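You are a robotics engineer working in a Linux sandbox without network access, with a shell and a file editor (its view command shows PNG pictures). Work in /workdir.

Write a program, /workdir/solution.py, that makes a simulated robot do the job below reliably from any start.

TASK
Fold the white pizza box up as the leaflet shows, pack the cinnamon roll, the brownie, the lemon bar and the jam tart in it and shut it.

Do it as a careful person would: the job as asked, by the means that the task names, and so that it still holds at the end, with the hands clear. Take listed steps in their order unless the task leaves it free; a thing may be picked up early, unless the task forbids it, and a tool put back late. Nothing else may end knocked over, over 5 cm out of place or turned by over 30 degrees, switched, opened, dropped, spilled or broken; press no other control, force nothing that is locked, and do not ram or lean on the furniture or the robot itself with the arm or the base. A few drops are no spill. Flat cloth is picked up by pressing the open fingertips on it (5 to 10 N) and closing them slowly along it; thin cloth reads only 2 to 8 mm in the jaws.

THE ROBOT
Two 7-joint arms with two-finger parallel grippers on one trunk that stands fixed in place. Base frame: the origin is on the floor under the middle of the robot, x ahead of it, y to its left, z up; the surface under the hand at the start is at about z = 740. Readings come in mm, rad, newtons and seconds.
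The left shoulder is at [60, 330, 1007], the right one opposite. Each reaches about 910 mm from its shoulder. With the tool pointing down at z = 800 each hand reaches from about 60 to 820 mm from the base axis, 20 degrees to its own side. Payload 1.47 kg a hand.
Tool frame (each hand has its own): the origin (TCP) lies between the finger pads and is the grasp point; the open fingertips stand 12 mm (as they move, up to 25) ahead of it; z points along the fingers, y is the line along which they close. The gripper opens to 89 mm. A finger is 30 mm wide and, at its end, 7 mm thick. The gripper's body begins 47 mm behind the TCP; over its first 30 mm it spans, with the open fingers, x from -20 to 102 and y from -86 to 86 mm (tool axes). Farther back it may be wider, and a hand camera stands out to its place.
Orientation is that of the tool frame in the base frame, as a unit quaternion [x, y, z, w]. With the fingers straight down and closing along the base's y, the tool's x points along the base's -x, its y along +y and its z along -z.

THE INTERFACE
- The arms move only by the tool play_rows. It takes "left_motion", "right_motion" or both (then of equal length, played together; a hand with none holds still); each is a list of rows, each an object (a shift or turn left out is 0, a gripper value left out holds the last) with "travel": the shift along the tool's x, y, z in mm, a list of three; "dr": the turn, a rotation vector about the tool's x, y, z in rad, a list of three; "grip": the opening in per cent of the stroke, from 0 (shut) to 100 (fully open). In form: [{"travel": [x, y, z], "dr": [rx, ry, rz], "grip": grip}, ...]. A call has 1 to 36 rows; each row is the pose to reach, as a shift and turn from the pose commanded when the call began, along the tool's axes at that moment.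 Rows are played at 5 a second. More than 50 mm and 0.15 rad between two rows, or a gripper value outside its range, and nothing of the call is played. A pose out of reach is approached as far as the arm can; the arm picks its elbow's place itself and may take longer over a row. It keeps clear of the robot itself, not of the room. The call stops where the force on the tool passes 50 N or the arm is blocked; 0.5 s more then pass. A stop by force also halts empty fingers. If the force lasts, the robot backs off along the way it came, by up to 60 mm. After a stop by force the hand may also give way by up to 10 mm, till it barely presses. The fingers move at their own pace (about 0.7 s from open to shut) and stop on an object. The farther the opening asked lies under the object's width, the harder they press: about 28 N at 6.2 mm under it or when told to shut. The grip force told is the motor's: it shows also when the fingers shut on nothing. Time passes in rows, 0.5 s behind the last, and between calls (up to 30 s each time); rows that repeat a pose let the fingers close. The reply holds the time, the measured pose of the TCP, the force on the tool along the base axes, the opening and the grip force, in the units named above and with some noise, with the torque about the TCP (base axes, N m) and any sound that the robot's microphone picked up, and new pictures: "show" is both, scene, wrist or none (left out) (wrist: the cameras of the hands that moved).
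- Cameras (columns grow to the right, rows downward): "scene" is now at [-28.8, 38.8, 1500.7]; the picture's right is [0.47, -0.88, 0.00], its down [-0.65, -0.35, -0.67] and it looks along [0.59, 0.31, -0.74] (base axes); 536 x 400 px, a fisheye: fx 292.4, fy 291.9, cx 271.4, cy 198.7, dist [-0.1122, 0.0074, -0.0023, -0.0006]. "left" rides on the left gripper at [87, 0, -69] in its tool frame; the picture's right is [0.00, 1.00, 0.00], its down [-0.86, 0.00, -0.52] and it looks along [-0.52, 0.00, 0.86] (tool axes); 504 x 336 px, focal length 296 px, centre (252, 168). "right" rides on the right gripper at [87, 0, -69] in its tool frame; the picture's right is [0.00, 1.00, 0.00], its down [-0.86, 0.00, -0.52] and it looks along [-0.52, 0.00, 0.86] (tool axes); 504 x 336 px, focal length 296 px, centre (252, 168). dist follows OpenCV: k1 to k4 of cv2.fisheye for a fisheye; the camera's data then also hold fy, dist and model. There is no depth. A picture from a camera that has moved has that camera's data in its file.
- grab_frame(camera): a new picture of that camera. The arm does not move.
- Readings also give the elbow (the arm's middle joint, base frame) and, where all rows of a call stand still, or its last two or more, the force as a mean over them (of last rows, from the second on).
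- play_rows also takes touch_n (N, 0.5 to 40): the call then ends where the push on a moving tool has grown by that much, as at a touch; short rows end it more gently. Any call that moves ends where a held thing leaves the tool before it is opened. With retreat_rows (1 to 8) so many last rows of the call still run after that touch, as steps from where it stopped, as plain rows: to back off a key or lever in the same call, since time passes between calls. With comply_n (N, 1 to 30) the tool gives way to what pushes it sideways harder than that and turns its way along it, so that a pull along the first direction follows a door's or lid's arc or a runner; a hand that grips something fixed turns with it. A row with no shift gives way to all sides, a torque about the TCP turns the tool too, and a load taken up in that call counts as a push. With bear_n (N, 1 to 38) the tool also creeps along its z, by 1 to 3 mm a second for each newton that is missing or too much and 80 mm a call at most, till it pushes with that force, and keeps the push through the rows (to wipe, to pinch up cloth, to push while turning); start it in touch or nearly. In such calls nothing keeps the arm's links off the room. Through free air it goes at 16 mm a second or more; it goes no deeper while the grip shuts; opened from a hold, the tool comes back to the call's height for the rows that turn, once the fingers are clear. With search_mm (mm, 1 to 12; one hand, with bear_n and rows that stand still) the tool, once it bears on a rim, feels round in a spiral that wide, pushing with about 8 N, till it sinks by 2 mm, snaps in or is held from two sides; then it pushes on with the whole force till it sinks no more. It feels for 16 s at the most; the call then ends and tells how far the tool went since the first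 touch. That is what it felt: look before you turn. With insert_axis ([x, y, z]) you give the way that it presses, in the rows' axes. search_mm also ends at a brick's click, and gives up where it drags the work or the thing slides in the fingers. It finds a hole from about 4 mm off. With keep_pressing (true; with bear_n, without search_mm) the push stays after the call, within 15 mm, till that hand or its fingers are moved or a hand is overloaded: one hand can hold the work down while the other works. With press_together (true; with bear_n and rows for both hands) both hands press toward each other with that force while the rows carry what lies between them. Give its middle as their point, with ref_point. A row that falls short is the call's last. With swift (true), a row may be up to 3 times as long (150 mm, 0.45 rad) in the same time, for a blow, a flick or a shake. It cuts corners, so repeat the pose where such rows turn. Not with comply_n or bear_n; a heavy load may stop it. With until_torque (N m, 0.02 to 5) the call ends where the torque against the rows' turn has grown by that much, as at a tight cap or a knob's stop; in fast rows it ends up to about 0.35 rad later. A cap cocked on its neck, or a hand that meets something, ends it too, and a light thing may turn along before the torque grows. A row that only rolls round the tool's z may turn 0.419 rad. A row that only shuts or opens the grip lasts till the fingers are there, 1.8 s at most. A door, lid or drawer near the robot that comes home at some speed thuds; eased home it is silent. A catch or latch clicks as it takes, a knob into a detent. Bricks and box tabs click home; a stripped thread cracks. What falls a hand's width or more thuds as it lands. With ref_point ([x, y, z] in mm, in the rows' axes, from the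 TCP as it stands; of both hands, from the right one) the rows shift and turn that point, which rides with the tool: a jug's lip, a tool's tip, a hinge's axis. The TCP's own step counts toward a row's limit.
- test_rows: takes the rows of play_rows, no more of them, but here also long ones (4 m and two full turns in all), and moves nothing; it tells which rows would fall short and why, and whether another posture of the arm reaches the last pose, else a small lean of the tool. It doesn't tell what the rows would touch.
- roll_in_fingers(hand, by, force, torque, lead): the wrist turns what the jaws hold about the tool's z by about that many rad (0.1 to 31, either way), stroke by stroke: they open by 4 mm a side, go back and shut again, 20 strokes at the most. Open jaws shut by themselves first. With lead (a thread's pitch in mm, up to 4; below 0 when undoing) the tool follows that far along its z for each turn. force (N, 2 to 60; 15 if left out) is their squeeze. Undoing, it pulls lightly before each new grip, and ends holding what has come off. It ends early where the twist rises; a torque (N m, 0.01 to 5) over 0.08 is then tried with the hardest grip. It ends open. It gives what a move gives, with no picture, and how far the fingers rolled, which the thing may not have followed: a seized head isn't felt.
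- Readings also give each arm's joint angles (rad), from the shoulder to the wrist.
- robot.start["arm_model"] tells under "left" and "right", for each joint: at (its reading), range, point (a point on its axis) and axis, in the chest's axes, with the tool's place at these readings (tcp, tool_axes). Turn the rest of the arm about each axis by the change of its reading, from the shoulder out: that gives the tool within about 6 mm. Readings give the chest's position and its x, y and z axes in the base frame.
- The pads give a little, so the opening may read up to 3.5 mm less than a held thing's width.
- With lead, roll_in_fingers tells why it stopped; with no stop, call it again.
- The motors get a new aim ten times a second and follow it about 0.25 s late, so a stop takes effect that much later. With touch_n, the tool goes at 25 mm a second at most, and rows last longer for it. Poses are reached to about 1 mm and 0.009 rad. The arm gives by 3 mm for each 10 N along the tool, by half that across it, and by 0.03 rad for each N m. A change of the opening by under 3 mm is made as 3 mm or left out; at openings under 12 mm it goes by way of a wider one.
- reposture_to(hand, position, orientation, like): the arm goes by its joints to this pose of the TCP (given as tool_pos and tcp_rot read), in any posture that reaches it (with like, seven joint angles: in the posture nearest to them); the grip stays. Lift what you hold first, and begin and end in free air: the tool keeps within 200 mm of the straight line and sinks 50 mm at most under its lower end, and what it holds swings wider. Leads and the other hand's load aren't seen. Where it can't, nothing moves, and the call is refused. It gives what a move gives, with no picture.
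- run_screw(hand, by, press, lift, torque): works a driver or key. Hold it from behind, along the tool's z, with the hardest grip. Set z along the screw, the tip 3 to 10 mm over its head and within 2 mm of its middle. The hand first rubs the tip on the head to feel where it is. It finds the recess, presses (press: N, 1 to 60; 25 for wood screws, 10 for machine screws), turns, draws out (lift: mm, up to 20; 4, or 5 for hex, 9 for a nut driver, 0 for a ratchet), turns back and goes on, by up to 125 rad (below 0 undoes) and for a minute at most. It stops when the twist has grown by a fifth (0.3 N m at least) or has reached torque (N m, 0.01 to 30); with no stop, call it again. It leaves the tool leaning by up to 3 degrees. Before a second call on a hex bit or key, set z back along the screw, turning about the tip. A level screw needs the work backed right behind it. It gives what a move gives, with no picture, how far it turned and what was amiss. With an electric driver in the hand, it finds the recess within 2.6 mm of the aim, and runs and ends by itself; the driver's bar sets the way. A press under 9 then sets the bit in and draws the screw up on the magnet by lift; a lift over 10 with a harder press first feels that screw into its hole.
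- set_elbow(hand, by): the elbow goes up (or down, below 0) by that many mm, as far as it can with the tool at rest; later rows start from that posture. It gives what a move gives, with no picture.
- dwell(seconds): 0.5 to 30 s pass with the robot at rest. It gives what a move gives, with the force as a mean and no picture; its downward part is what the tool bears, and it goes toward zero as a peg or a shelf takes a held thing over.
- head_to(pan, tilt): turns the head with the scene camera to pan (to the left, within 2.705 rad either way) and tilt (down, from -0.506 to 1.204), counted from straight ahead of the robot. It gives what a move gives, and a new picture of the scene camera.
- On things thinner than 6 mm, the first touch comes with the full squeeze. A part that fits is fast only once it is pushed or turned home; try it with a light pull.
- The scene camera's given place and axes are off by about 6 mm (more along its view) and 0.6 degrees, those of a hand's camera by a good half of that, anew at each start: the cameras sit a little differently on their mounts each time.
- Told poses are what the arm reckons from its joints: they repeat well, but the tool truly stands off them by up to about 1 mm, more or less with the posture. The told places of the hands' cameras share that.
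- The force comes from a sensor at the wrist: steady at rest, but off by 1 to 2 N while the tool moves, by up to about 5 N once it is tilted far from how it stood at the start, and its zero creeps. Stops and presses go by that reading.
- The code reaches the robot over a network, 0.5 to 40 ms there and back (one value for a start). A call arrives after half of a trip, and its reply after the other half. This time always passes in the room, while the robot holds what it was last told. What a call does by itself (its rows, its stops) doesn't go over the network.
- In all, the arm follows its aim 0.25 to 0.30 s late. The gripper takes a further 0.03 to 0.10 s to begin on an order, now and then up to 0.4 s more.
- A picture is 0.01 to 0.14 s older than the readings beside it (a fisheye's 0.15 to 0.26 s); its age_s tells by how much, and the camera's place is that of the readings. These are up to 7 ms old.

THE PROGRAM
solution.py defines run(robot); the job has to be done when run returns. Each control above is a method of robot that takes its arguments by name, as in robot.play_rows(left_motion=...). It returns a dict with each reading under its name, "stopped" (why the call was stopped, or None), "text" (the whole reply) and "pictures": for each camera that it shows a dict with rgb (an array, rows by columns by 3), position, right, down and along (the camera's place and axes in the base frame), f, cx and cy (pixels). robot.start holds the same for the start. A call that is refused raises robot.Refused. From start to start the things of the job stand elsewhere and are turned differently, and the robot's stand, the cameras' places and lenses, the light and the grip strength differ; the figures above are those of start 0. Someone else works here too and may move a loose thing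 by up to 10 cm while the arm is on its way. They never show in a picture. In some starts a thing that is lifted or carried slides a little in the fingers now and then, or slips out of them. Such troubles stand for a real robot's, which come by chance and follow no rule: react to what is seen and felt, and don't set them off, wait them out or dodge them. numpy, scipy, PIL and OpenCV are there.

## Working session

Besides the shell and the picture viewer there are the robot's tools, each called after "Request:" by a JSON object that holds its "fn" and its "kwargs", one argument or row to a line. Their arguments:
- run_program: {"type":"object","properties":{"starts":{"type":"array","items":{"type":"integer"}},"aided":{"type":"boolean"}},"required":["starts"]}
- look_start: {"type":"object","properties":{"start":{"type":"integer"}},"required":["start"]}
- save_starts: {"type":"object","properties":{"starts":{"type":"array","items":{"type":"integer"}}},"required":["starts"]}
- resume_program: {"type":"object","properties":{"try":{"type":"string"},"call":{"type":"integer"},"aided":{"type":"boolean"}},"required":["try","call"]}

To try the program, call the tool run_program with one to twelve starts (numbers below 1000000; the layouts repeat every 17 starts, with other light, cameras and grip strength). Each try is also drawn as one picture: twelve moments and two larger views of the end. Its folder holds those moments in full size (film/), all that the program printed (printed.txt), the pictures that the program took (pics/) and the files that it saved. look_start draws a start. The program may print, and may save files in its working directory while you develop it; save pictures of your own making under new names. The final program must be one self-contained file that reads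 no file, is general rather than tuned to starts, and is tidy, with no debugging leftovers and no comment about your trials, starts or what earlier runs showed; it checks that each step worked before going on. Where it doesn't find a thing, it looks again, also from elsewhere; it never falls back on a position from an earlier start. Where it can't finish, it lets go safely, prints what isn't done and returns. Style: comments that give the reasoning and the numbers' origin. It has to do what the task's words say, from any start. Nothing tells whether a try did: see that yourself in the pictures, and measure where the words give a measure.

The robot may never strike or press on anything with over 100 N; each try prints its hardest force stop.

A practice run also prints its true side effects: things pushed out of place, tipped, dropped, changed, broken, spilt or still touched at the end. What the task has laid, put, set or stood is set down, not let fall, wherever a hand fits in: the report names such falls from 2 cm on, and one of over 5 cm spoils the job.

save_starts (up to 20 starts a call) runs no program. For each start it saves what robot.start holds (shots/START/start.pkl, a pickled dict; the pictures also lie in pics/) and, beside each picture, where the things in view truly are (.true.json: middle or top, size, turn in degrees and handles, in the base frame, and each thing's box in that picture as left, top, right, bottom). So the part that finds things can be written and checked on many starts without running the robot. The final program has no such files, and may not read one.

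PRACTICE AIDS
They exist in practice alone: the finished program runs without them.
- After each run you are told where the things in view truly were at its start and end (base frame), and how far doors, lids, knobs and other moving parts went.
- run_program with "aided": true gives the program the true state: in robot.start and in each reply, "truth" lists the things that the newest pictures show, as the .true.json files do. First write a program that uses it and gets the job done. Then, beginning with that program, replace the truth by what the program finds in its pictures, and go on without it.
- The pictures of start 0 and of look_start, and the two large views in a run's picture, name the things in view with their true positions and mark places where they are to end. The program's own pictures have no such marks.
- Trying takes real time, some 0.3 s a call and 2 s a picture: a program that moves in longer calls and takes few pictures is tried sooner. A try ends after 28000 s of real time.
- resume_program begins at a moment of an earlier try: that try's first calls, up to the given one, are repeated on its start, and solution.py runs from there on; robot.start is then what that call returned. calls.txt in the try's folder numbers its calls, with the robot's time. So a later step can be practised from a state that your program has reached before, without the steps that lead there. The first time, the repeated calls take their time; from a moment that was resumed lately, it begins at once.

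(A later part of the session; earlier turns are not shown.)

View /workdir/dev/a.png

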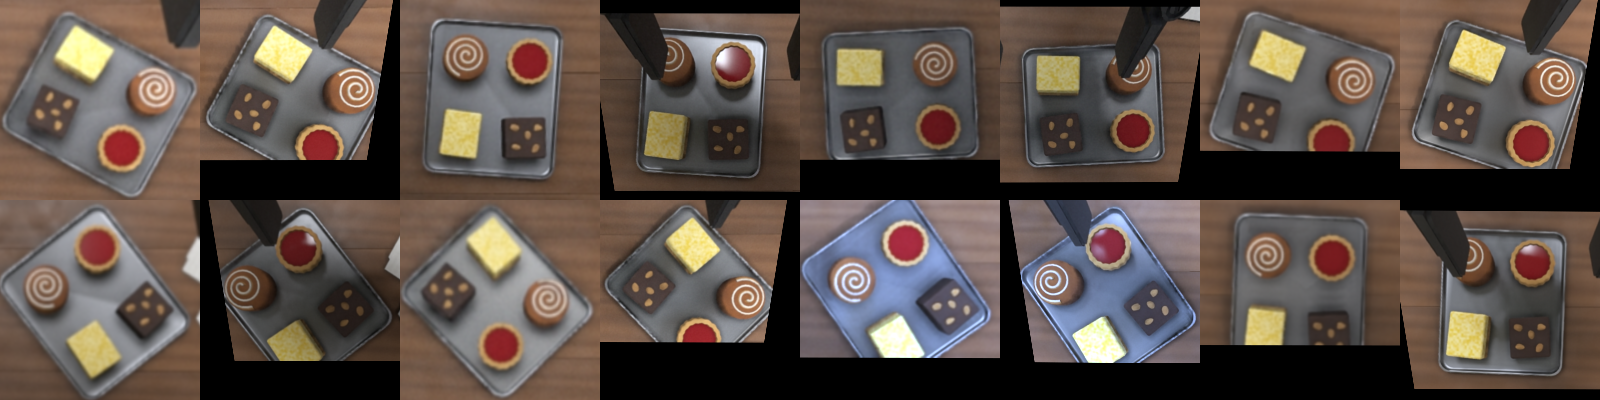

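```bash
cd /workdir; ls; ls parts dev; cat parts/10_geom.py parts/20_motion.py
```

```text
__pycache__
dev
parts
pics
runs
shots
solution.py
start0
dev:
a.png
b.png
build.sh
dbg.py
fing.py
hinge.py
kin.py
l.sh
last.sh
lib0.py
lib1.py
logp.py
m0.png
m1.png
mk.sh
mont.py
off.py
rect.py
res.pkl
sim.py
t1.py
t2.py
tab.py
tops.py
v1.py
v2.py
vis.py
x35.py
x37.py
x38.py

parts:
10_geom.py
20_motion.py
30_see.py
50_fold.py
import re

import cv2
import numpy as np
from scipy import ndimage
from scipy.optimize import least_squares
from scipy.spatial.transform import Rotation

LEFT, RIGHT = "left", "right"
UP = np.array([0.0, 0.0, 1.0])
DOWN = np.diag([-1.0, 1.0, -1.0])  # tool axes with the fingers down and the camera toward the robot
STROKE = 88.9                      # the gripper's full opening
TABLE = 740.0                      # height of the table top
CARD = 2.6                         # thickness of the card
CUBE = [(x, y, z) for x in (-1, 1) for y in (-1, 1) for z in (-1, 1)]


class Trouble(Exception):
    """A step did not work out."""


def vec(*a):
    return np.array(a, float)


def sind(a):
    return np.sin(np.radians(a))


def cosd(a):
    return np.cos(np.radians(a))


def wrap(a):
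    return (a + 180.0) % 360.0 - 180.0


def turn(axis, degrees):
    """Rotation matrix about an axis."""
    x, y, z = np.asarray(axis, float) / np.linalg.norm(axis)
    k = np.array([[0, -z, y], [z, 0, -x], [-y, x, 0]])
    return np.eye(3) + sind(degrees) * k + (1 - cosd(degrees)) * k @ k


def finger_reach(width):
    """How far the fingertips stand ahead of the TCP: they ride on 54.8 mm parallel links."""
    return np.sqrt(54.8 ** 2 - (width / 2 - 9) ** 2) - 29.7


class Frame:
    """A frame that lies on the table: origin and turn about the vertical."""

    def __init__(self, x, y, z, yaw):
        self.origin, self.yaw, self.axes = vec(x, y, z), float(yaw), turn(UP, yaw)

    def world(self, p):
        return np.asarray(p, float) @ self.axes.T + self.origin

    def local(self, p):
        return (np.asarray(p, float) - self.origin) @ self.axes

    def sub(self, x, y, yaw):
        return Frame(*self.world((x, y, 0)), self.yaw + yaw)

    def pose(self, tip, spin, width=0.0, lean=(0, 0), side=0.0):
        """Hand pose (TCP, axes, opening) with the fingertips' middle at `tip`.

        The hand is spun by `spin` degrees from DOWN and leans toward +x, +y by `lean` degrees.
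        With `side`, the point placed at `tip` lies that far along the closing line instead."""
        tilt = np.hypot(*lean)
        axes = self.axes @ (turn((-lean[1], lean[0], 0), tilt) if tilt else np.eye(3)) @ turn(UP, spin) @ DOWN
        return self.world(tip) - axes @ vec(0, side, finger_reach(width)), axes, width


# ---------------------------------------------------------------- the arms

class Arm:
    """One arm's kinematics, from the model that the robot gives at the start."""

    def __init__(self, start, hand):
        model = start["arm_model"][hand]
        chest, at = np.array(start["chest axes"]).T, np.array(start["chest position"])
        self.mirror = 1 if hand == RIGHT else -1
        self.zero, self.limits = np.array(model["at"]), np.array(model["range"])
        self.points = np.array(model["point"]) @ chest.T + at
        self.joint_axes = np.array(model["axis"]) @ chest.T
        self.tcp = chest @ model["tcp"] + at
        self.tool = Rotation.from_matrix(chest @ np.array(model["tool_axes"]).T).as_matrix()

    def forward(self, q):
        rot, shift, points, axes = np.eye(3), np.zeros(3), [], []
        for point, axis, angle in zip(self.points, self.joint_axes, np.degrees(q - self.zero)):
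            points.append(rot @ point + shift)
            axes.append(rot @ axis)
            step = turn(axis, angle)
            shift, rot = shift + rot @ (point - step @ point), rot @ step
        return rot @ self.tcp + shift, rot @ self.tool, np.array(points), np.array(axes)

    def posture(self, pose, swivel=-0.3):
        """Joint angles for a pose with the elbow up and a little out, or None if out of reach."""
        place, axes = pose[:2]
        bearing = self.mirror * np.arctan2(*(place - self.points[0])[1::-1])
        spin = np.arctan2(-axes[0, 1], axes[1, 1]) * self.mirror
        for twist in (swivel, swivel + 0.5, swivel - 0.5):
            q = vec(bearing - twist, 0.4, twist, 1.7, 0, 1.2, bearing - spin - np.pi)
            for _ in range(60):
                at, rot, points, joint_axes = self.forward(q)
                error = np.r_[(place - at) / 300, Rotation.from_matrix(axes @ rot.T).as_rotvec()]
                if np.abs(error).max() < 1e-3:
                    break
                jac = np.vstack([np.cross(joint_axes, at - points).T / 300, joint_axes.T]) * (1, 1, .2, 1, 1, 1, 1)
                step = jac.T @ np.linalg.solve(jac @ jac.T + 1e-3 * np.eye(6), error) * (1, 1, .2, 1, 1, 1, 1)
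                q += step * min(1.0, 0.3 / np.abs(step).max())
            q[6] = np.radians(wrap(np.degrees(q[6])))
            if np.abs(error).max() < 2e-3 and min((q - self.limits[:, 0]).min(), (self.limits[:, 1] - q).min()) > 0.12:
                return q
        return None


class Hands:
    """Moves the hands along absolute poses, and keeps the newest readings."""

    def __init__(self, robot):
        self.robot, self.reading = robot, dict(robot.start)
        self.arm = {h: Arm(robot.start, h) for h in (LEFT, RIGHT)}
        self.asked = {h: robot.start[h + "_grip_width"] for h in (LEFT, RIGHT)}
        self.carrying = False
        self.aim = {}  # the pose last commanded, where known: under load the hand stands some mm off it

    def call(self, name, **args):
        reply = getattr(self.robot, name)(**args)
        self.reading.update(reply)
        return reply

    def pose(self, hand, shift=(0, 0, 0), width=None):
        axes = Rotation.from_quat(self.reading[hand + "_tcp_rot"]).as_matrix()
        return vec(*self.reading[hand + "_tool_pos"]) + shift, axes, self.asked[hand] if width is None else width

    def opening(self, hand):
        return self.reading[hand + "_grip_width"]

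    def tip(self, hand, side=0.0):
        place, axes, _ = self.pose(hand)
        return place + axes @ vec(0, side, finger_reach(self.opening(hand)))

    def force(self, hand):
        return vec(*self.reading[hand + "_force"])

    def move_both(self, paths, speed=200.0, push=None, **options):
        """Play each hand's list of poses together. `push` is (newtons, direction) to bear with."""
        starts = {h: self.aim[h] if h in self.aim and np.linalg.norm(self.force(h)) > 1.5 else self.pose(h) for h in paths}
        self.aim = {}
        dense = {h: [] for h in paths}
        last = dict(starts)
        for targets in zip(*paths.values()):
            legs = {h: (last[h], t, Rotation.from_matrix(last[h][1].T @ t[1]).as_rotvec()) for h, t in zip(paths, targets)}
            # five rows a second, each within the 50 mm and 0.15 rad that a row may take
            count = int(np.ceil(max(max(np.linalg.norm(b[0] - a[0]) / min(speed / 5, 45), np.linalg.norm(r) / 0.13, 1)
                                    for a, b, r in legs.values())))
            for h, (a, b, r) in legs.items():
                for t in np.arange(1, count + 1) / count:
                    dense[h].append((a[0] + (b[0] - a[0]) * t, a[1] @ Rotation.from_rotvec(r * t).as_matrix(),
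                                     a[2] + (b[2] - a[2]) * t))
                last[h] = b
        first, total = 0, len(dense[next(iter(paths))])
        while first < total:
            args = dict(options)
            for h, (place, axes, _) in starts.items():
                chunk = dense[h][first:first + 36]
                args[h + "_motion"] = [{"travel": (axes.T @ (p - place)).tolist(),
                                        "dr": Rotation.from_matrix(axes.T @ r).as_rotvec().tolist(),
                                        "grip": float(np.clip(100 * w / STROKE, 0, 100))} for p, r, w in chunk]
                if push:
                    args.update(bear_n=push[0], insert_axis=(axes.T @ push[1] / np.linalg.norm(push[1])).tolist())
                starts[h], self.asked[h] = chunk[-1], chunk[-1][2]
            stopped = self.call("play_rows", **args)["stopped"]
            if not stopped:
                first += 36
            elif "touch_n" in options and "as was asked" in stopped:
                return True
            elif "left the tool" in stopped and not self.carrying:
                # card that gives way between the fingers reads like a lost load: go on from that row
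                row = re.search(r"row (\d+)", stopped)
                first = min(first + max(int(row.group(1)) - 1, 1) if row else total, total - 1)
                starts = {h: self.pose(h) for h in paths}
            else:
                raise Trouble(stopped)
        self.aim = {} if push else starts
        return False

    def move(self, hand, poses, speed=200.0, **options):
        """One hand along a list of poses; tells whether a touch ended the move."""
        return self.move_both({hand: poses}, speed, **options)

    def bear(self, hand, newtons, direction, seconds, keep=False):
        options = {"keep_pressing": True} if keep else {}
        self.move(hand, [self.pose(hand)] * int(seconds * 5), push=(newtons, direction), **options)

    def wait(self, seconds):
        self.call("dwell", seconds=seconds)

    def swing(self, hand, pose, swivel=-0.3):
        """Go by the joints into a fresh posture: long runs of rows let the elbow wander."""
        joints = self.arm[hand].posture(pose, swivel)
        if joints is None:
            raise Trouble("the %s hand does not reach %s" % (hand, pose[0].round()))
        self.aim = {}
        self.call("reposture_to", hand=hand, position=pose[0].tolist(),
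                  orientation=Rotation.from_matrix(pose[1]).as_quat().tolist(), like=joints.tolist())
```

```bash
cd /workdir; cat parts/30_see.py parts/50_fold.py; cat dev/dbg.py dev/build.sh
```

```text
# ---------------------------------------------------------------- pictures

class View:
    """A picture, with the place it was taken from and the parts of it that the robot itself hides."""

    def __init__(self, picture, balls, mount=np.zeros(6), white=None):
        self.lens = picture
        self.remount(mount)
        rgb = cv2.GaussianBlur(picture["rgb"].astype(np.float32), (0, 0), 0.8) + 4
        # the brightest things in view are card, leaflet or arm, all white: they give the colour cast
        bright = rgb[..., 2] >= np.percentile(rgb[..., 2], 97)
        self.white = np.median(rgb[bright], axis=0) if white is None else white
        self.rgb = rgb / self.white.astype(np.float32)
        # about 0 on the brown table, 0.4 on lit card and 0.2 on card in shade
        self.pale = self.rgb[..., 2] - 0.6 * self.rgb[..., 0]
        self.clear = np.ones(self.pale.shape, np.uint8)
        ahead = (balls[:, :3] - self.eye) @ self.axes[:, 2]
        for ball, depth in zip(balls, ahead):
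            if depth > ball[3] + 5:
                ring = ball[:3] + ball[3] * np.vstack([self.axes.T, -self.axes.T, np.array(CUBE) @ self.axes.T / 3 ** .5])
                cv2.fillConvexPoly(self.clear, cv2.convexHull(self.project(ring).astype(np.int32)), 0)
        self.clear = cv2.erode(self.clear, np.ones((5, 5), np.uint8))

    def remount(self, mount):
        """Correct the told place by a shift (mm) and a turn (degrees) in the camera's own axes."""
        axes = np.array([self.lens[k] for k in ("right", "down", "along")], float).T
        self.eye = self.lens["position"] + axes @ mount[:3]
        self.axes = axes @ Rotation.from_rotvec(np.radians(mount[3:])).as_matrix()

    def project(self, points):
        x, y, z = np.moveaxis((points - self.eye) @ self.axes, -1, 0)
        lens = self.lens
        if "dist" in lens:
            r = np.hypot(x, y) + 1e-9
            a = np.arctan2(r, z)
            scale = a * np.polyval([*lens["dist"][::-1], 1], a * a) / r
        else:
            scale = 1 / np.maximum(z, 5)
        return np.stack([lens["cx"] - 0.5 + lens["f"] * x * scale,
                         lens["cy"] - 0.5 + lens.get("fy", lens["f"]) * y * scale], -1)


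def sample(image, pixels):
    """The image's values at these pixels; 0 beyond its border."""
    flat = np.asarray(pixels, np.float32).reshape(-1, pixels.shape[-2], 2)
    return cv2.remap(image, flat, None, cv2.INTER_LINEAR).reshape(pixels.shape[:-1] + image.shape[2:])


def grid(x0, x1, y0, y1, z, step):
    """Points of a level plane; rows run along x, columns along y."""
    x, y = np.meshgrid(np.arange(x0, x1, step), np.arange(y0, y1, step), indexing="ij")
    return np.stack([x, y, np.full(x.shape, z)], -1).astype(float)


# ---------------------------------------------------------------- the box

def mirrored(half):
    return half + [(-u, v) for u, v in half[::-1]]


def blank():
    """The blank as measured in pictures: for each panel its parent, a point and the axis of its crease,
    and its outline. u runs across the blank and v from the front wall to the lid, both from the floor's middle."""
    across = lambda parent, v, half: (parent, (0, v), (np.sign(v), 0), mirrored(half))
    panels = {
        "floor": (None, (0, 0), (1, 0), mirrored([(81.4, -86.6), (81.4, 86.6)])),
        "front wall": across("floor", -86.6, [(82.5, -86.6), (82.5, -133.6)]),
        "wall top": across("front wall", -133.6, [(80, -133.6), (80, -140.5)]),
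        "inner wall": across("wall top", -140.5, [(79.2, -140.5), (76.3, -184.7), (63, -184.7), (60, -187.8), (29, -187.8), (26, -184.7)]),
        "back wall": across("floor", 86.6, [(82, 86.6), (82, 133.3)]),
        "lid": across("back wall", 133.3, [(77.8, 133.3), (77.8, 298)]),
        "flap": across("lid", 297, [(72.2, 297), (61, 336.2)])}
    for s, side in ((-1, "near "), (1, "far ")):
        flip = lambda points: [(s * u, v) for u, v in points]
        panels[side + "side"] = ("floor", (s * 81.4, 0), (0, -s), flip([(81.4, -83.3), (129, -83.3), (129, 83.3), (81.4, 83.3)]))
        panels[side + "front ear"] = (side + "side", (0, -83.3), (-1, 0),
                                      flip([(84, -83.3), (127, -83.3), (127, -122.6), (117.2, -142.7), (84, -142.7)]))
        panels[side + "back ear"] = (side + "side", (0, 83.3), (1, 0),
                                     flip([(84, 83.3), (127, 83.3), (127, 118.2), (116.8, 138), (84, 138)]))
        panels[side + "wing"] = ("lid", (s * 76.5, 0), (0, -s),
                                 flip([(76.5, 139.5), (85, 141), (95.2, 148), (104, 159), (116.2, 182.6), (116.2, 275.7), (76.5, 291)]))
    return panels


class Box:
    """Where the box lies and how far each crease is folded, in degrees."""

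    PANELS = blank()

    def __init__(self):
        self.frame = None
        self.angle = dict.fromkeys(self.PANELS, 0.0)
        rim, along, owner = [], [], []
        for k, (_, _, _, outline) in enumerate(self.PANELS.values()):
            corners = np.array([(u, v, CARD / 2) for u, v in outline])
            for a, b in zip(corners, np.roll(corners, -1, 0)):
                length = np.linalg.norm(b - a)
                for t in np.linspace(0, 1, int(length / 5) + 1, endpoint=False):
                    rim.append(a + (b - a) * t)
                    along.append((b - a) / length * (t > 0))  # corners have no direction
                    owner.append(k)
        self.rim, self.along, self.owner = np.array(rim), np.array(along), np.array(owner)

    def edges(self, frame, angle, eye):
        """The panels' rims in the room, on the face that is turned to the eye, and their directions."""
        placed = {None: (frame.axes, frame.origin)}
        for name, (parent, point, axis, _) in self.PANELS.items():
            rot, shift = placed[parent]
            step, point = turn((*axis, 0), angle[name]), vec(*point, CARD / 2)
            placed[name] = rot @ step, rot @ (point - step @ point) + shift
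        rots, shifts = (np.array([placed[name][k] for name in self.PANELS])[self.owner] for k in (0, 1))
        points, normals = np.einsum("nij,nj->ni", rots, self.rim) + shifts, rots[:, :, 2]
        facing = np.sign(((eye - points) * normals).sum(1, keepdims=True))
        return points + normals * facing * CARD / 2, np.einsum("nij,nj->ni", rots, self.along)

    def fill(self, pixels, shape):
        mask = np.zeros(shape, np.uint8)
        for k in range(len(self.PANELS)):
            cv2.fillPoly(mask, [np.round(pixels[self.owner == k] * 8).astype(np.int32)], 1, shift=3)
        return mask

    def silhouette(self, view, angle):
        pixels = view.project(self.edges(self.frame, angle, view.eye)[0])
        return cv2.morphologyEx(self.fill(pixels, view.pale.shape), cv2.MORPH_CLOSE, np.ones((7, 7), np.uint8))

    def search(self, view):
        """Find the box anywhere on the table, by its silhouette at every turn."""
        step = 6.0
        plane = grid(-100, 1100, -700, 1000, TABLE, step)
        pixels = view.project(plane)
        seen = sample(np.clip(view.pale / 0.14 - 1, -1, 1) * view.clear, pixels)
        near = self.frame.origin if self.frame else vec(430, 190, TABLE)
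        best = -np.inf
        for yaw in range(-180, 180, 5):
            points = self.edges(Frame(*near, yaw), self.angle, view.eye)[0]
            shadow = view.eye + (points - view.eye) * (view.eye[2] - TABLE) / (view.eye[2] - points[:, 2:])
            mask = self.fill(((shadow - near) / step + 65)[:, 1::-1], (131, 131))
            # pale inside, and a band of bare table all round
            template = (2.0 * mask - cv2.dilate(mask, np.ones((9, 9), np.uint8))).astype(np.float32)
            template[cv2.erode(mask, np.ones((9, 9), np.uint8)) > 0] = 0.3
            score = cv2.matchTemplate(seen, template, cv2.TM_CCORR)
            if score.max() > best:
                i, j = np.unravel_index(score.argmax(), score.shape)
                best, self.frame = score.max(), Frame(*plane[i + 65, j + 65], yaw)

    def measure(self, view, reach):
        """Look for the step from card to table within `reach` pixels of each rim point on the silhouette.
        Gives the points' numbers, the outward normals, the pixels found, and which of them are sound."""
        points, along = self.edges(self.frame, self.angle, view.eye)
        pixels = view.project(points)
        normals = (view.project(points + along) - pixels)[:, ::-1] * (1, -1)
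        normals /= np.linalg.norm(normals, axis=1, keepdims=True) + 1e-9
        across = lambda image, t: sample(image, pixels[:, None] + normals[:, None] * np.reshape(t, (-1, 1)))
        inside = across(self.silhouette(view, self.angle), [-3, 3]).astype(int)
        normals *= (inside[:, 0] - inside[:, 1])[:, None]
        used = np.flatnonzero(normals.any(1) & across(view.clear, [-4, 0, 4]).all(1))
        steps = np.arange(-reach - 3, reach + 4)
        pale = across(view.pale, steps)[used]
        drop = pale[:, :-2] - pale[:, 2:]
        valid = (pale[:, :-6] > 0.11) & (pale[:, 6:] < 0.6 * pale[:, :-6]) & (across(view.clear, steps[6:])[used] > 0)
        strength = drop[:, 2:-2] * valid * (1 - 0.3 * np.abs(steps[3:-3]) / reach)
        k, n = strength.argmax(1), np.arange(len(used))
        a, b, c = drop[n, k + 1], drop[n, k + 2], drop[n, k + 3]
        offset = k - reach + np.clip(0.5 * (a - c) / np.minimum(a - 2 * b + c, -1e-6), -1, 1)
        return used, normals[used], pixels[used] + normals[used] * offset[:, None], strength[n, k] > 0.04

    def fit(self, views, mounts=None, reaches=(20, 8, 3, 3)):
        """Fit place, turn and folded creases to the outline in these pictures, and with `mounts`
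        (a correction for each picture, shared within a camera) the cameras too. Gives the share of the outline found."""
        start, folded = self.frame, [name for name, a in self.angle.items() if a]
        cameras = list({id(m): m for m in mounts or []}.values())
        x0 = np.concatenate([[*start.origin[:2], start.yaw], [self.angle[name] for name in folded], *cameras])
        # what is believed beforehand holds what the pictures leave open; the mounts' spread is the stated one
        spread = np.array([30, 30, 10] + [5] * len(folded) + [3, 3, 6, 0.35, 0.35, 0.35] * len(cameras))

        def apply(x):
            self.frame = Frame(x[0], x[1], TABLE, x[2])
            self.angle.update(zip(folded, x[3:]))
            for mount, values in zip(cameras, x[3 + len(folded):].reshape(-1, 6)):
                mount[:] = values
            for view, mount in zip(views, mounts or []):
                view.remount(mount)

        def misses(x):
            apply(x)
            return np.concatenate([((view.project(self.edges(self.frame, self.angle, view.eye)[0][used]) - found) * normals).sum(1)[sound]
                                   for view, (used, normals, found, sound) in zip(views, seen)])

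        x = x0
        for reach in reaches:
            seen = [self.measure(view, reach) for view in views]
            scale = max(reach / 4, 0.7)
            robust = lambda r: r * (1 + (r / scale) ** 2) ** -0.35
            x = least_squares(lambda x: np.r_[robust(misses(x)), (x - x0) / spread], x, x_scale=spread, max_nfev=12).x
            apply(x)
        return (np.abs(misses(x)) < 1.5).sum() / max(sum(len(used) for used, *_ in seen), 30)

    def gauge(self, view, name):
        """How far a crease is folded: the angle whose silhouette agrees best with the picture."""
        evidence = np.clip(view.pale / 0.11 - 1, -1, 1) * view.clear
        trials = np.arange(0, 121, 3.0)
        scores = [(evidence * self.silhouette(view, {**self.angle, name: a})).sum() for a in trials]
        return trials[np.argmax(scores)]


class Job:
    def __init__(self, robot):
        self.hands = Hands(robot)
        self.box = None
        self.braced = {}

    def hold(self, hand, at, spin, lean, brace=(0, 0), newtons=25):
        H = self.hands
        pose = lambda z: self.box.pose((*at, z), spin, 0, lean)
        H.move(hand, [pose(75), pose(5 + 0.15 * np.hypot(*lean))])
        inward = (H.arm[hand].points[0] - H.tip(hand)) * (1, 1, 0)
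        shift = self.braced[hand] = 0.22 * newtons * (inward / np.linalg.norm(inward) + self.box.axes @ vec(*brace, 0))
        H.move(hand, [H.pose(hand, shift * min(k / 5, 1)) for k in range(9)], push=(newtons, -UP), keep_pressing=True)

    def let_go(self, hand):
        H = self.hands
        back = -self.braced.pop(hand)
        H.move(hand, [H.pose(hand, back * 0.5 + 5 * UP), H.pose(hand, back + 12 * UP), H.pose(hand, back + 100 * UP)])

    def lift_edge(self, hand, crease, length, spin, push=12.0, top=33):
        """crease: frame on the crease, x pointing out along the flap"""
        H = self.hands
        out = crease.axes[:, 0]
        side = 18 * np.sign(-sind(spin))
        pad = lambda x, z, lean, y=0, roll=0, w=36: crease.pose((x, y, z), spin, w, (lean, roll), side * w / 36)
        H.move(hand, [pad(length + 8, 25, 6), pad(length + 7, 2, 6)], 150)
        H.move(hand, [pad(length + 7, 1, 6)] * 3 + [pad(length + 2, 1, 6)], 15, push=(2, -UP))
        reach = (H.tip(hand) - H.arm[hand].points[0]) * (1, 1, 0)
        H.bear(hand, push, -out - UP * (0.1 + 0.2 * out @ reach / np.linalg.norm(reach)), 0.8)
        x, _, z = crease.local(H.tip(hand, side))
        H.move(hand, [pad(x + length * (cosd(a) - 1), z + length * sind(a), 6) for a in np.linspace(3, top, 7)], 0.55 * length,
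               push=(push, -out * cosd(top / 2) - UP * sind(top / 2)))
        H.move(hand, [H.pose(hand, out * 25)], 80)
        angles(H,'set')
        return pad

    def fold_flap(self, hand, crease, length, spin, over, seconds=6, roll=14):
        H = self.hands
        pad = self.lift_edge(hand, crease, length, spin)
        r = length * 0.76
        at = lambda a, r, lean=20, roll=0, w=36: pad(r * cosd(a) + 1.3 * sind(a), 1.3 + r * sind(a) - 1.3 * cosd(a), lean, 0, roll, w)
        way = [pad(length + 6, 3, 20), pad(length - 3, 3, 20), at(15, length - 6), at(30, length - 8), at(45, r + 2), at(65, r)]
        way += [at(a, r, 20 - 5 * t, roll * t, 36 - 12 * t) for t, a in zip(np.linspace(0.2, 1, 5), np.linspace(85, over, 5))]
        H.move(hand, way, 50)
        H.wait(seconds)
        angles(H,'held')
        H.move(hand, [at(125, r, 20, roll * .7, 24), at(90, r, 20, roll * .7, 30), pad(15, length + 12, 15, 0, roll * .7), pad(30, length + 50, 6, roll * 1.4, roll * .35)], 100)

    def fold_ear(self, hand, su, sv, seconds=1.5):
        H = self.hands
        at = lambda a, b, z=22: self.box.pose((su * (87 - a), sv * (83.3 + b), z), 180, 0, (0, sv * 12))
        H.move(hand, [at(-55, 52, 80), at(-55, 52)])
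        H.move(hand, [at(-12, 50), at(9, 42), at(22, 26), at(34, 10), at(39, -8), at(36, -20)], 70)
        H.wait(seconds)
        H.move(hand, [at(45, -5), at(45, 5, 85)], 150)

    def front_wall(self, hand):
        H = self.hands
        crease = self.box.sub(0, -86.6, -90)
        pad = self.lift_edge(hand, crease, 97.4, -90, 7, 42)
        at = lambda a, r: pad(r * cosd(a), r * sind(a), 12)
        H.move(hand, [pad(104, 3, 12), pad(95, 3, 12), at(12, 92), at(25, 88), at(45, 84), at(70, 80), at(90, 78), at(100, 76)], 80)
        angles(H,'up')
        H.move(hand, [at(70, 80), at(45, 90), pad(135, 60, 8)], 150)
        angles(H,'sprung')

    def roll_over(self, hand):
        H = self.hands
        crease = self.box.sub(0, -86.6, -90)
        inner = lambda s, z, w=0, lean=0: crease.pose((-s, 0, z), -90, w, (lean, 0), -w / 2)
        H.move(hand, [inner(-105, 46, 0, 8)])
        H.move(hand, [inner(-56, 62, 0, 8), inner(-13, 86, 0, 8), inner(10, 88, 0, 8)], 80)
        angles(H,'a','right')
        H.move(hand, [inner(24, 83, 0, 8), inner(34, 74, 0, 8)], 40)
        angles(H,'b','right')
        H.move(hand, [inner(31, 66, 0, 5), inner(33, 55)], 40)
        angles(H,'c','right')
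        H.move(hand, [inner(32, 54, 4), inner(32, 53, 40)], 15)
        angles(H,'open','right')
        H.move(hand, [inner(34, 42, 40), inner(32, 30, 35)], 30)
        angles(H,'120','right')
        H.move(hand, [inner(22, 20, 25)], 30)
        angles(H,'150','right')
        H.move(hand, [inner(12, 16, 14, 0), inner(7.5, 14, 8, 0), inner(7.5, 14, 8, 0)], 30)
        angles(H,'180','right')
        H.move(hand, [inner(16, 14, 26, 0)])
        H.move(hand, [inner(16, 80, 26, 0)], 100)

# ======== development only ========
import builtins as _b, time as _t
np.set_printoptions(precision=1, suppress=True, linewidth=170)
def print(*a,**k):
    with open('log.txt','a') as f: _b.print(*a,file=f,**k)
TRUTH={}; FRESH=[]; NCALL=[0]; MINGAP=[999]
def balls(arm,q,w=0):
    p,R,P,A=arm.forward(np.array(q)); out=[]
    def cap(a,b,r):
        n=int(np.linalg.norm(b-a)/20)+2
        for t in np.linspace(0,1,n): out.append(np.r_[a+(b-a)*t,r])
    A=A/np.linalg.norm(A,axis=1)[:,None]
    f=P[4]+A[4]*((P[3]-P[4])@A[4]); d=(P[4]-f)/np.linalg.norm(P[4]-f)
    cap(P[1],P[2],65); cap(P[3]-A[3]*55,P[3]+A[3]*55,60); cap(P[3],f+d*80,60); cap(f+d*80,P[4],50)
    cap(P[5]-A[5]*35,P[5]+A[5]*35,48); z=R[:,2]
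    cap(P[6]-z*105,P[6],45)
    T=lambda *a:p+R@np.array(a,float)
    for y in (-22,0,22): cap(T(0,y,-135),T(0,y,-75),35)
    cap(T(-40,0,-110),T(-40,0,-90),22); cap(T(35,0,-120),T(87,0,-82),10); cap(T(87,0,-82),T(87,0,-82),22)
    tl=finger_reach(w)
    for sy in (-1,1):
        cap(T(0,sy*(w/2+4),tl-12),T(0,sy*(w/2+8),tl-45),15); cap(T(0,sy*(w/2+8),tl-45),T(0,sy*(w*.4+40),tl-70),14)
    return np.array(out)
def gap(a,b):
    d=np.linalg.norm(a[:,None,:3]-b[None,:,:3],axis=2)-a[:,None,3]-b[None,:,3]
    i,j=np.unravel_index(d.argmin(),d.shape); return d[i,j],a[i,:3],b[j,:3]
def take(r):
    t=r.get('truth')
    if t:
        t=t['things'] if isinstance(t,dict) else t
        FRESH[:]=t
        for x in t: TRUTH[x['name'].replace('white pizza box ','')]=x
_call=Hands.call
VERB=[False]; BOX=[None]
def _dbgcall(self,name,**args):
    import sys
    r=_call(self,name,**args); take(r)
    if name not in ('grab_frame','test_rows'): NCALL[0]+=1
    f=sys._getframe(1)
    while f.f_code.co_name in ('move_both','move','bear','wait','swing'): f=f.f_back
    tag=f'{NCALL[0]} {f.f_code.co_name}:{f.f_lineno}'
    for l in r.get('text','').split('\n'):
        if any(x in l for x in ('short','sound','heard','click','thud','clear of','slid','left the')): print('   !!',tag,l[:200])
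    if name!='grab_frame':
        rd=self.reading
        g=gap(*[balls(self.arm[h],rd[h+'_joint angles'],rd[h+'_grip_width']) for h in (LEFT,RIGHT)])
        s=''
        for h in (LEFT,RIGHT):
            if h+'_motion' in args or args.get('hand')==h or np.linalg.norm(self.force(h))>2:
                B=BOX[0] or Frame(0,0,0,0)
                s+=f" {h[0]} tip {B.local(self.tip(h))} F {B.axes.T@self.force(h)} w {self.opening(h)} g {rd[h+'_finger_force']:.0f}"+(f" q {np.array(rd[h+'_joint angles'])}" if name=='reposture_to' else '')
        line=f"{tag} t={rd['time']:.0f} gap {g[0]:.0f}{s} {'STOP' if r.get('stopped') else ''}"
        with open('calls.log','a') as fh: fh.write(line+'\n')
        if VERB[0] or g[0]<15: print('    ',line)
    return r
Hands.call=_dbgcall
def angles(H,tag='',cam='scene'):
    if cam: H.call('grab_frame',camera=cam)
    ab=lambda n:''.join(w[0] for w in n.replace('white pizza box ','').split())
    bx=[(x['centre'],x['yaw'],x['tilt']) for x in FRESH if x['name']=='white pizza box']
    print(f"[{NCALL[0]} t={H.reading['time']:.0f}]",tag,' '.join(f"{ab(x['name'])}={x['now']:.0f}" for x in sorted(FRESH,key=lambda x:x['name']) if 'now' in x),*bx)
PIV={'front wall':(0,-86.6),'back wall':(0,86.6),'left side':(-81.4,0),'right side':(81.4,0)}
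def true_frame():
    T={x['name'].replace('white pizza box ',''):x for x in FRESH}
    P=[(PIV[n],T[n]['pivot'][:2]) for n in PIV if n in T]
    if 'white pizza box' in T: P.append(((0,0),T['white pizza box']['centre'][:2]))
    if len(P)<2: return None
    a=np.array([complex(*p[0]) for p in P]); b=np.array([complex(*p[1]) for p in P])
    th=np.angle(((b-b.mean())*np.conj(a-a.mean())).sum()); c=b.mean()-a.mean()*np.exp(1j*th)
    return Frame(c.real,c.imag,740,np.degrees(th))
#!/bin/bash
# build.sh [dbg] < extra
cd /workdir; cat parts/*.py > solution.py
if [ "$1" = dbg ]; then cat dev/dbg.py - >> solution.py; fi
python3 -m py_compile solution.py
```

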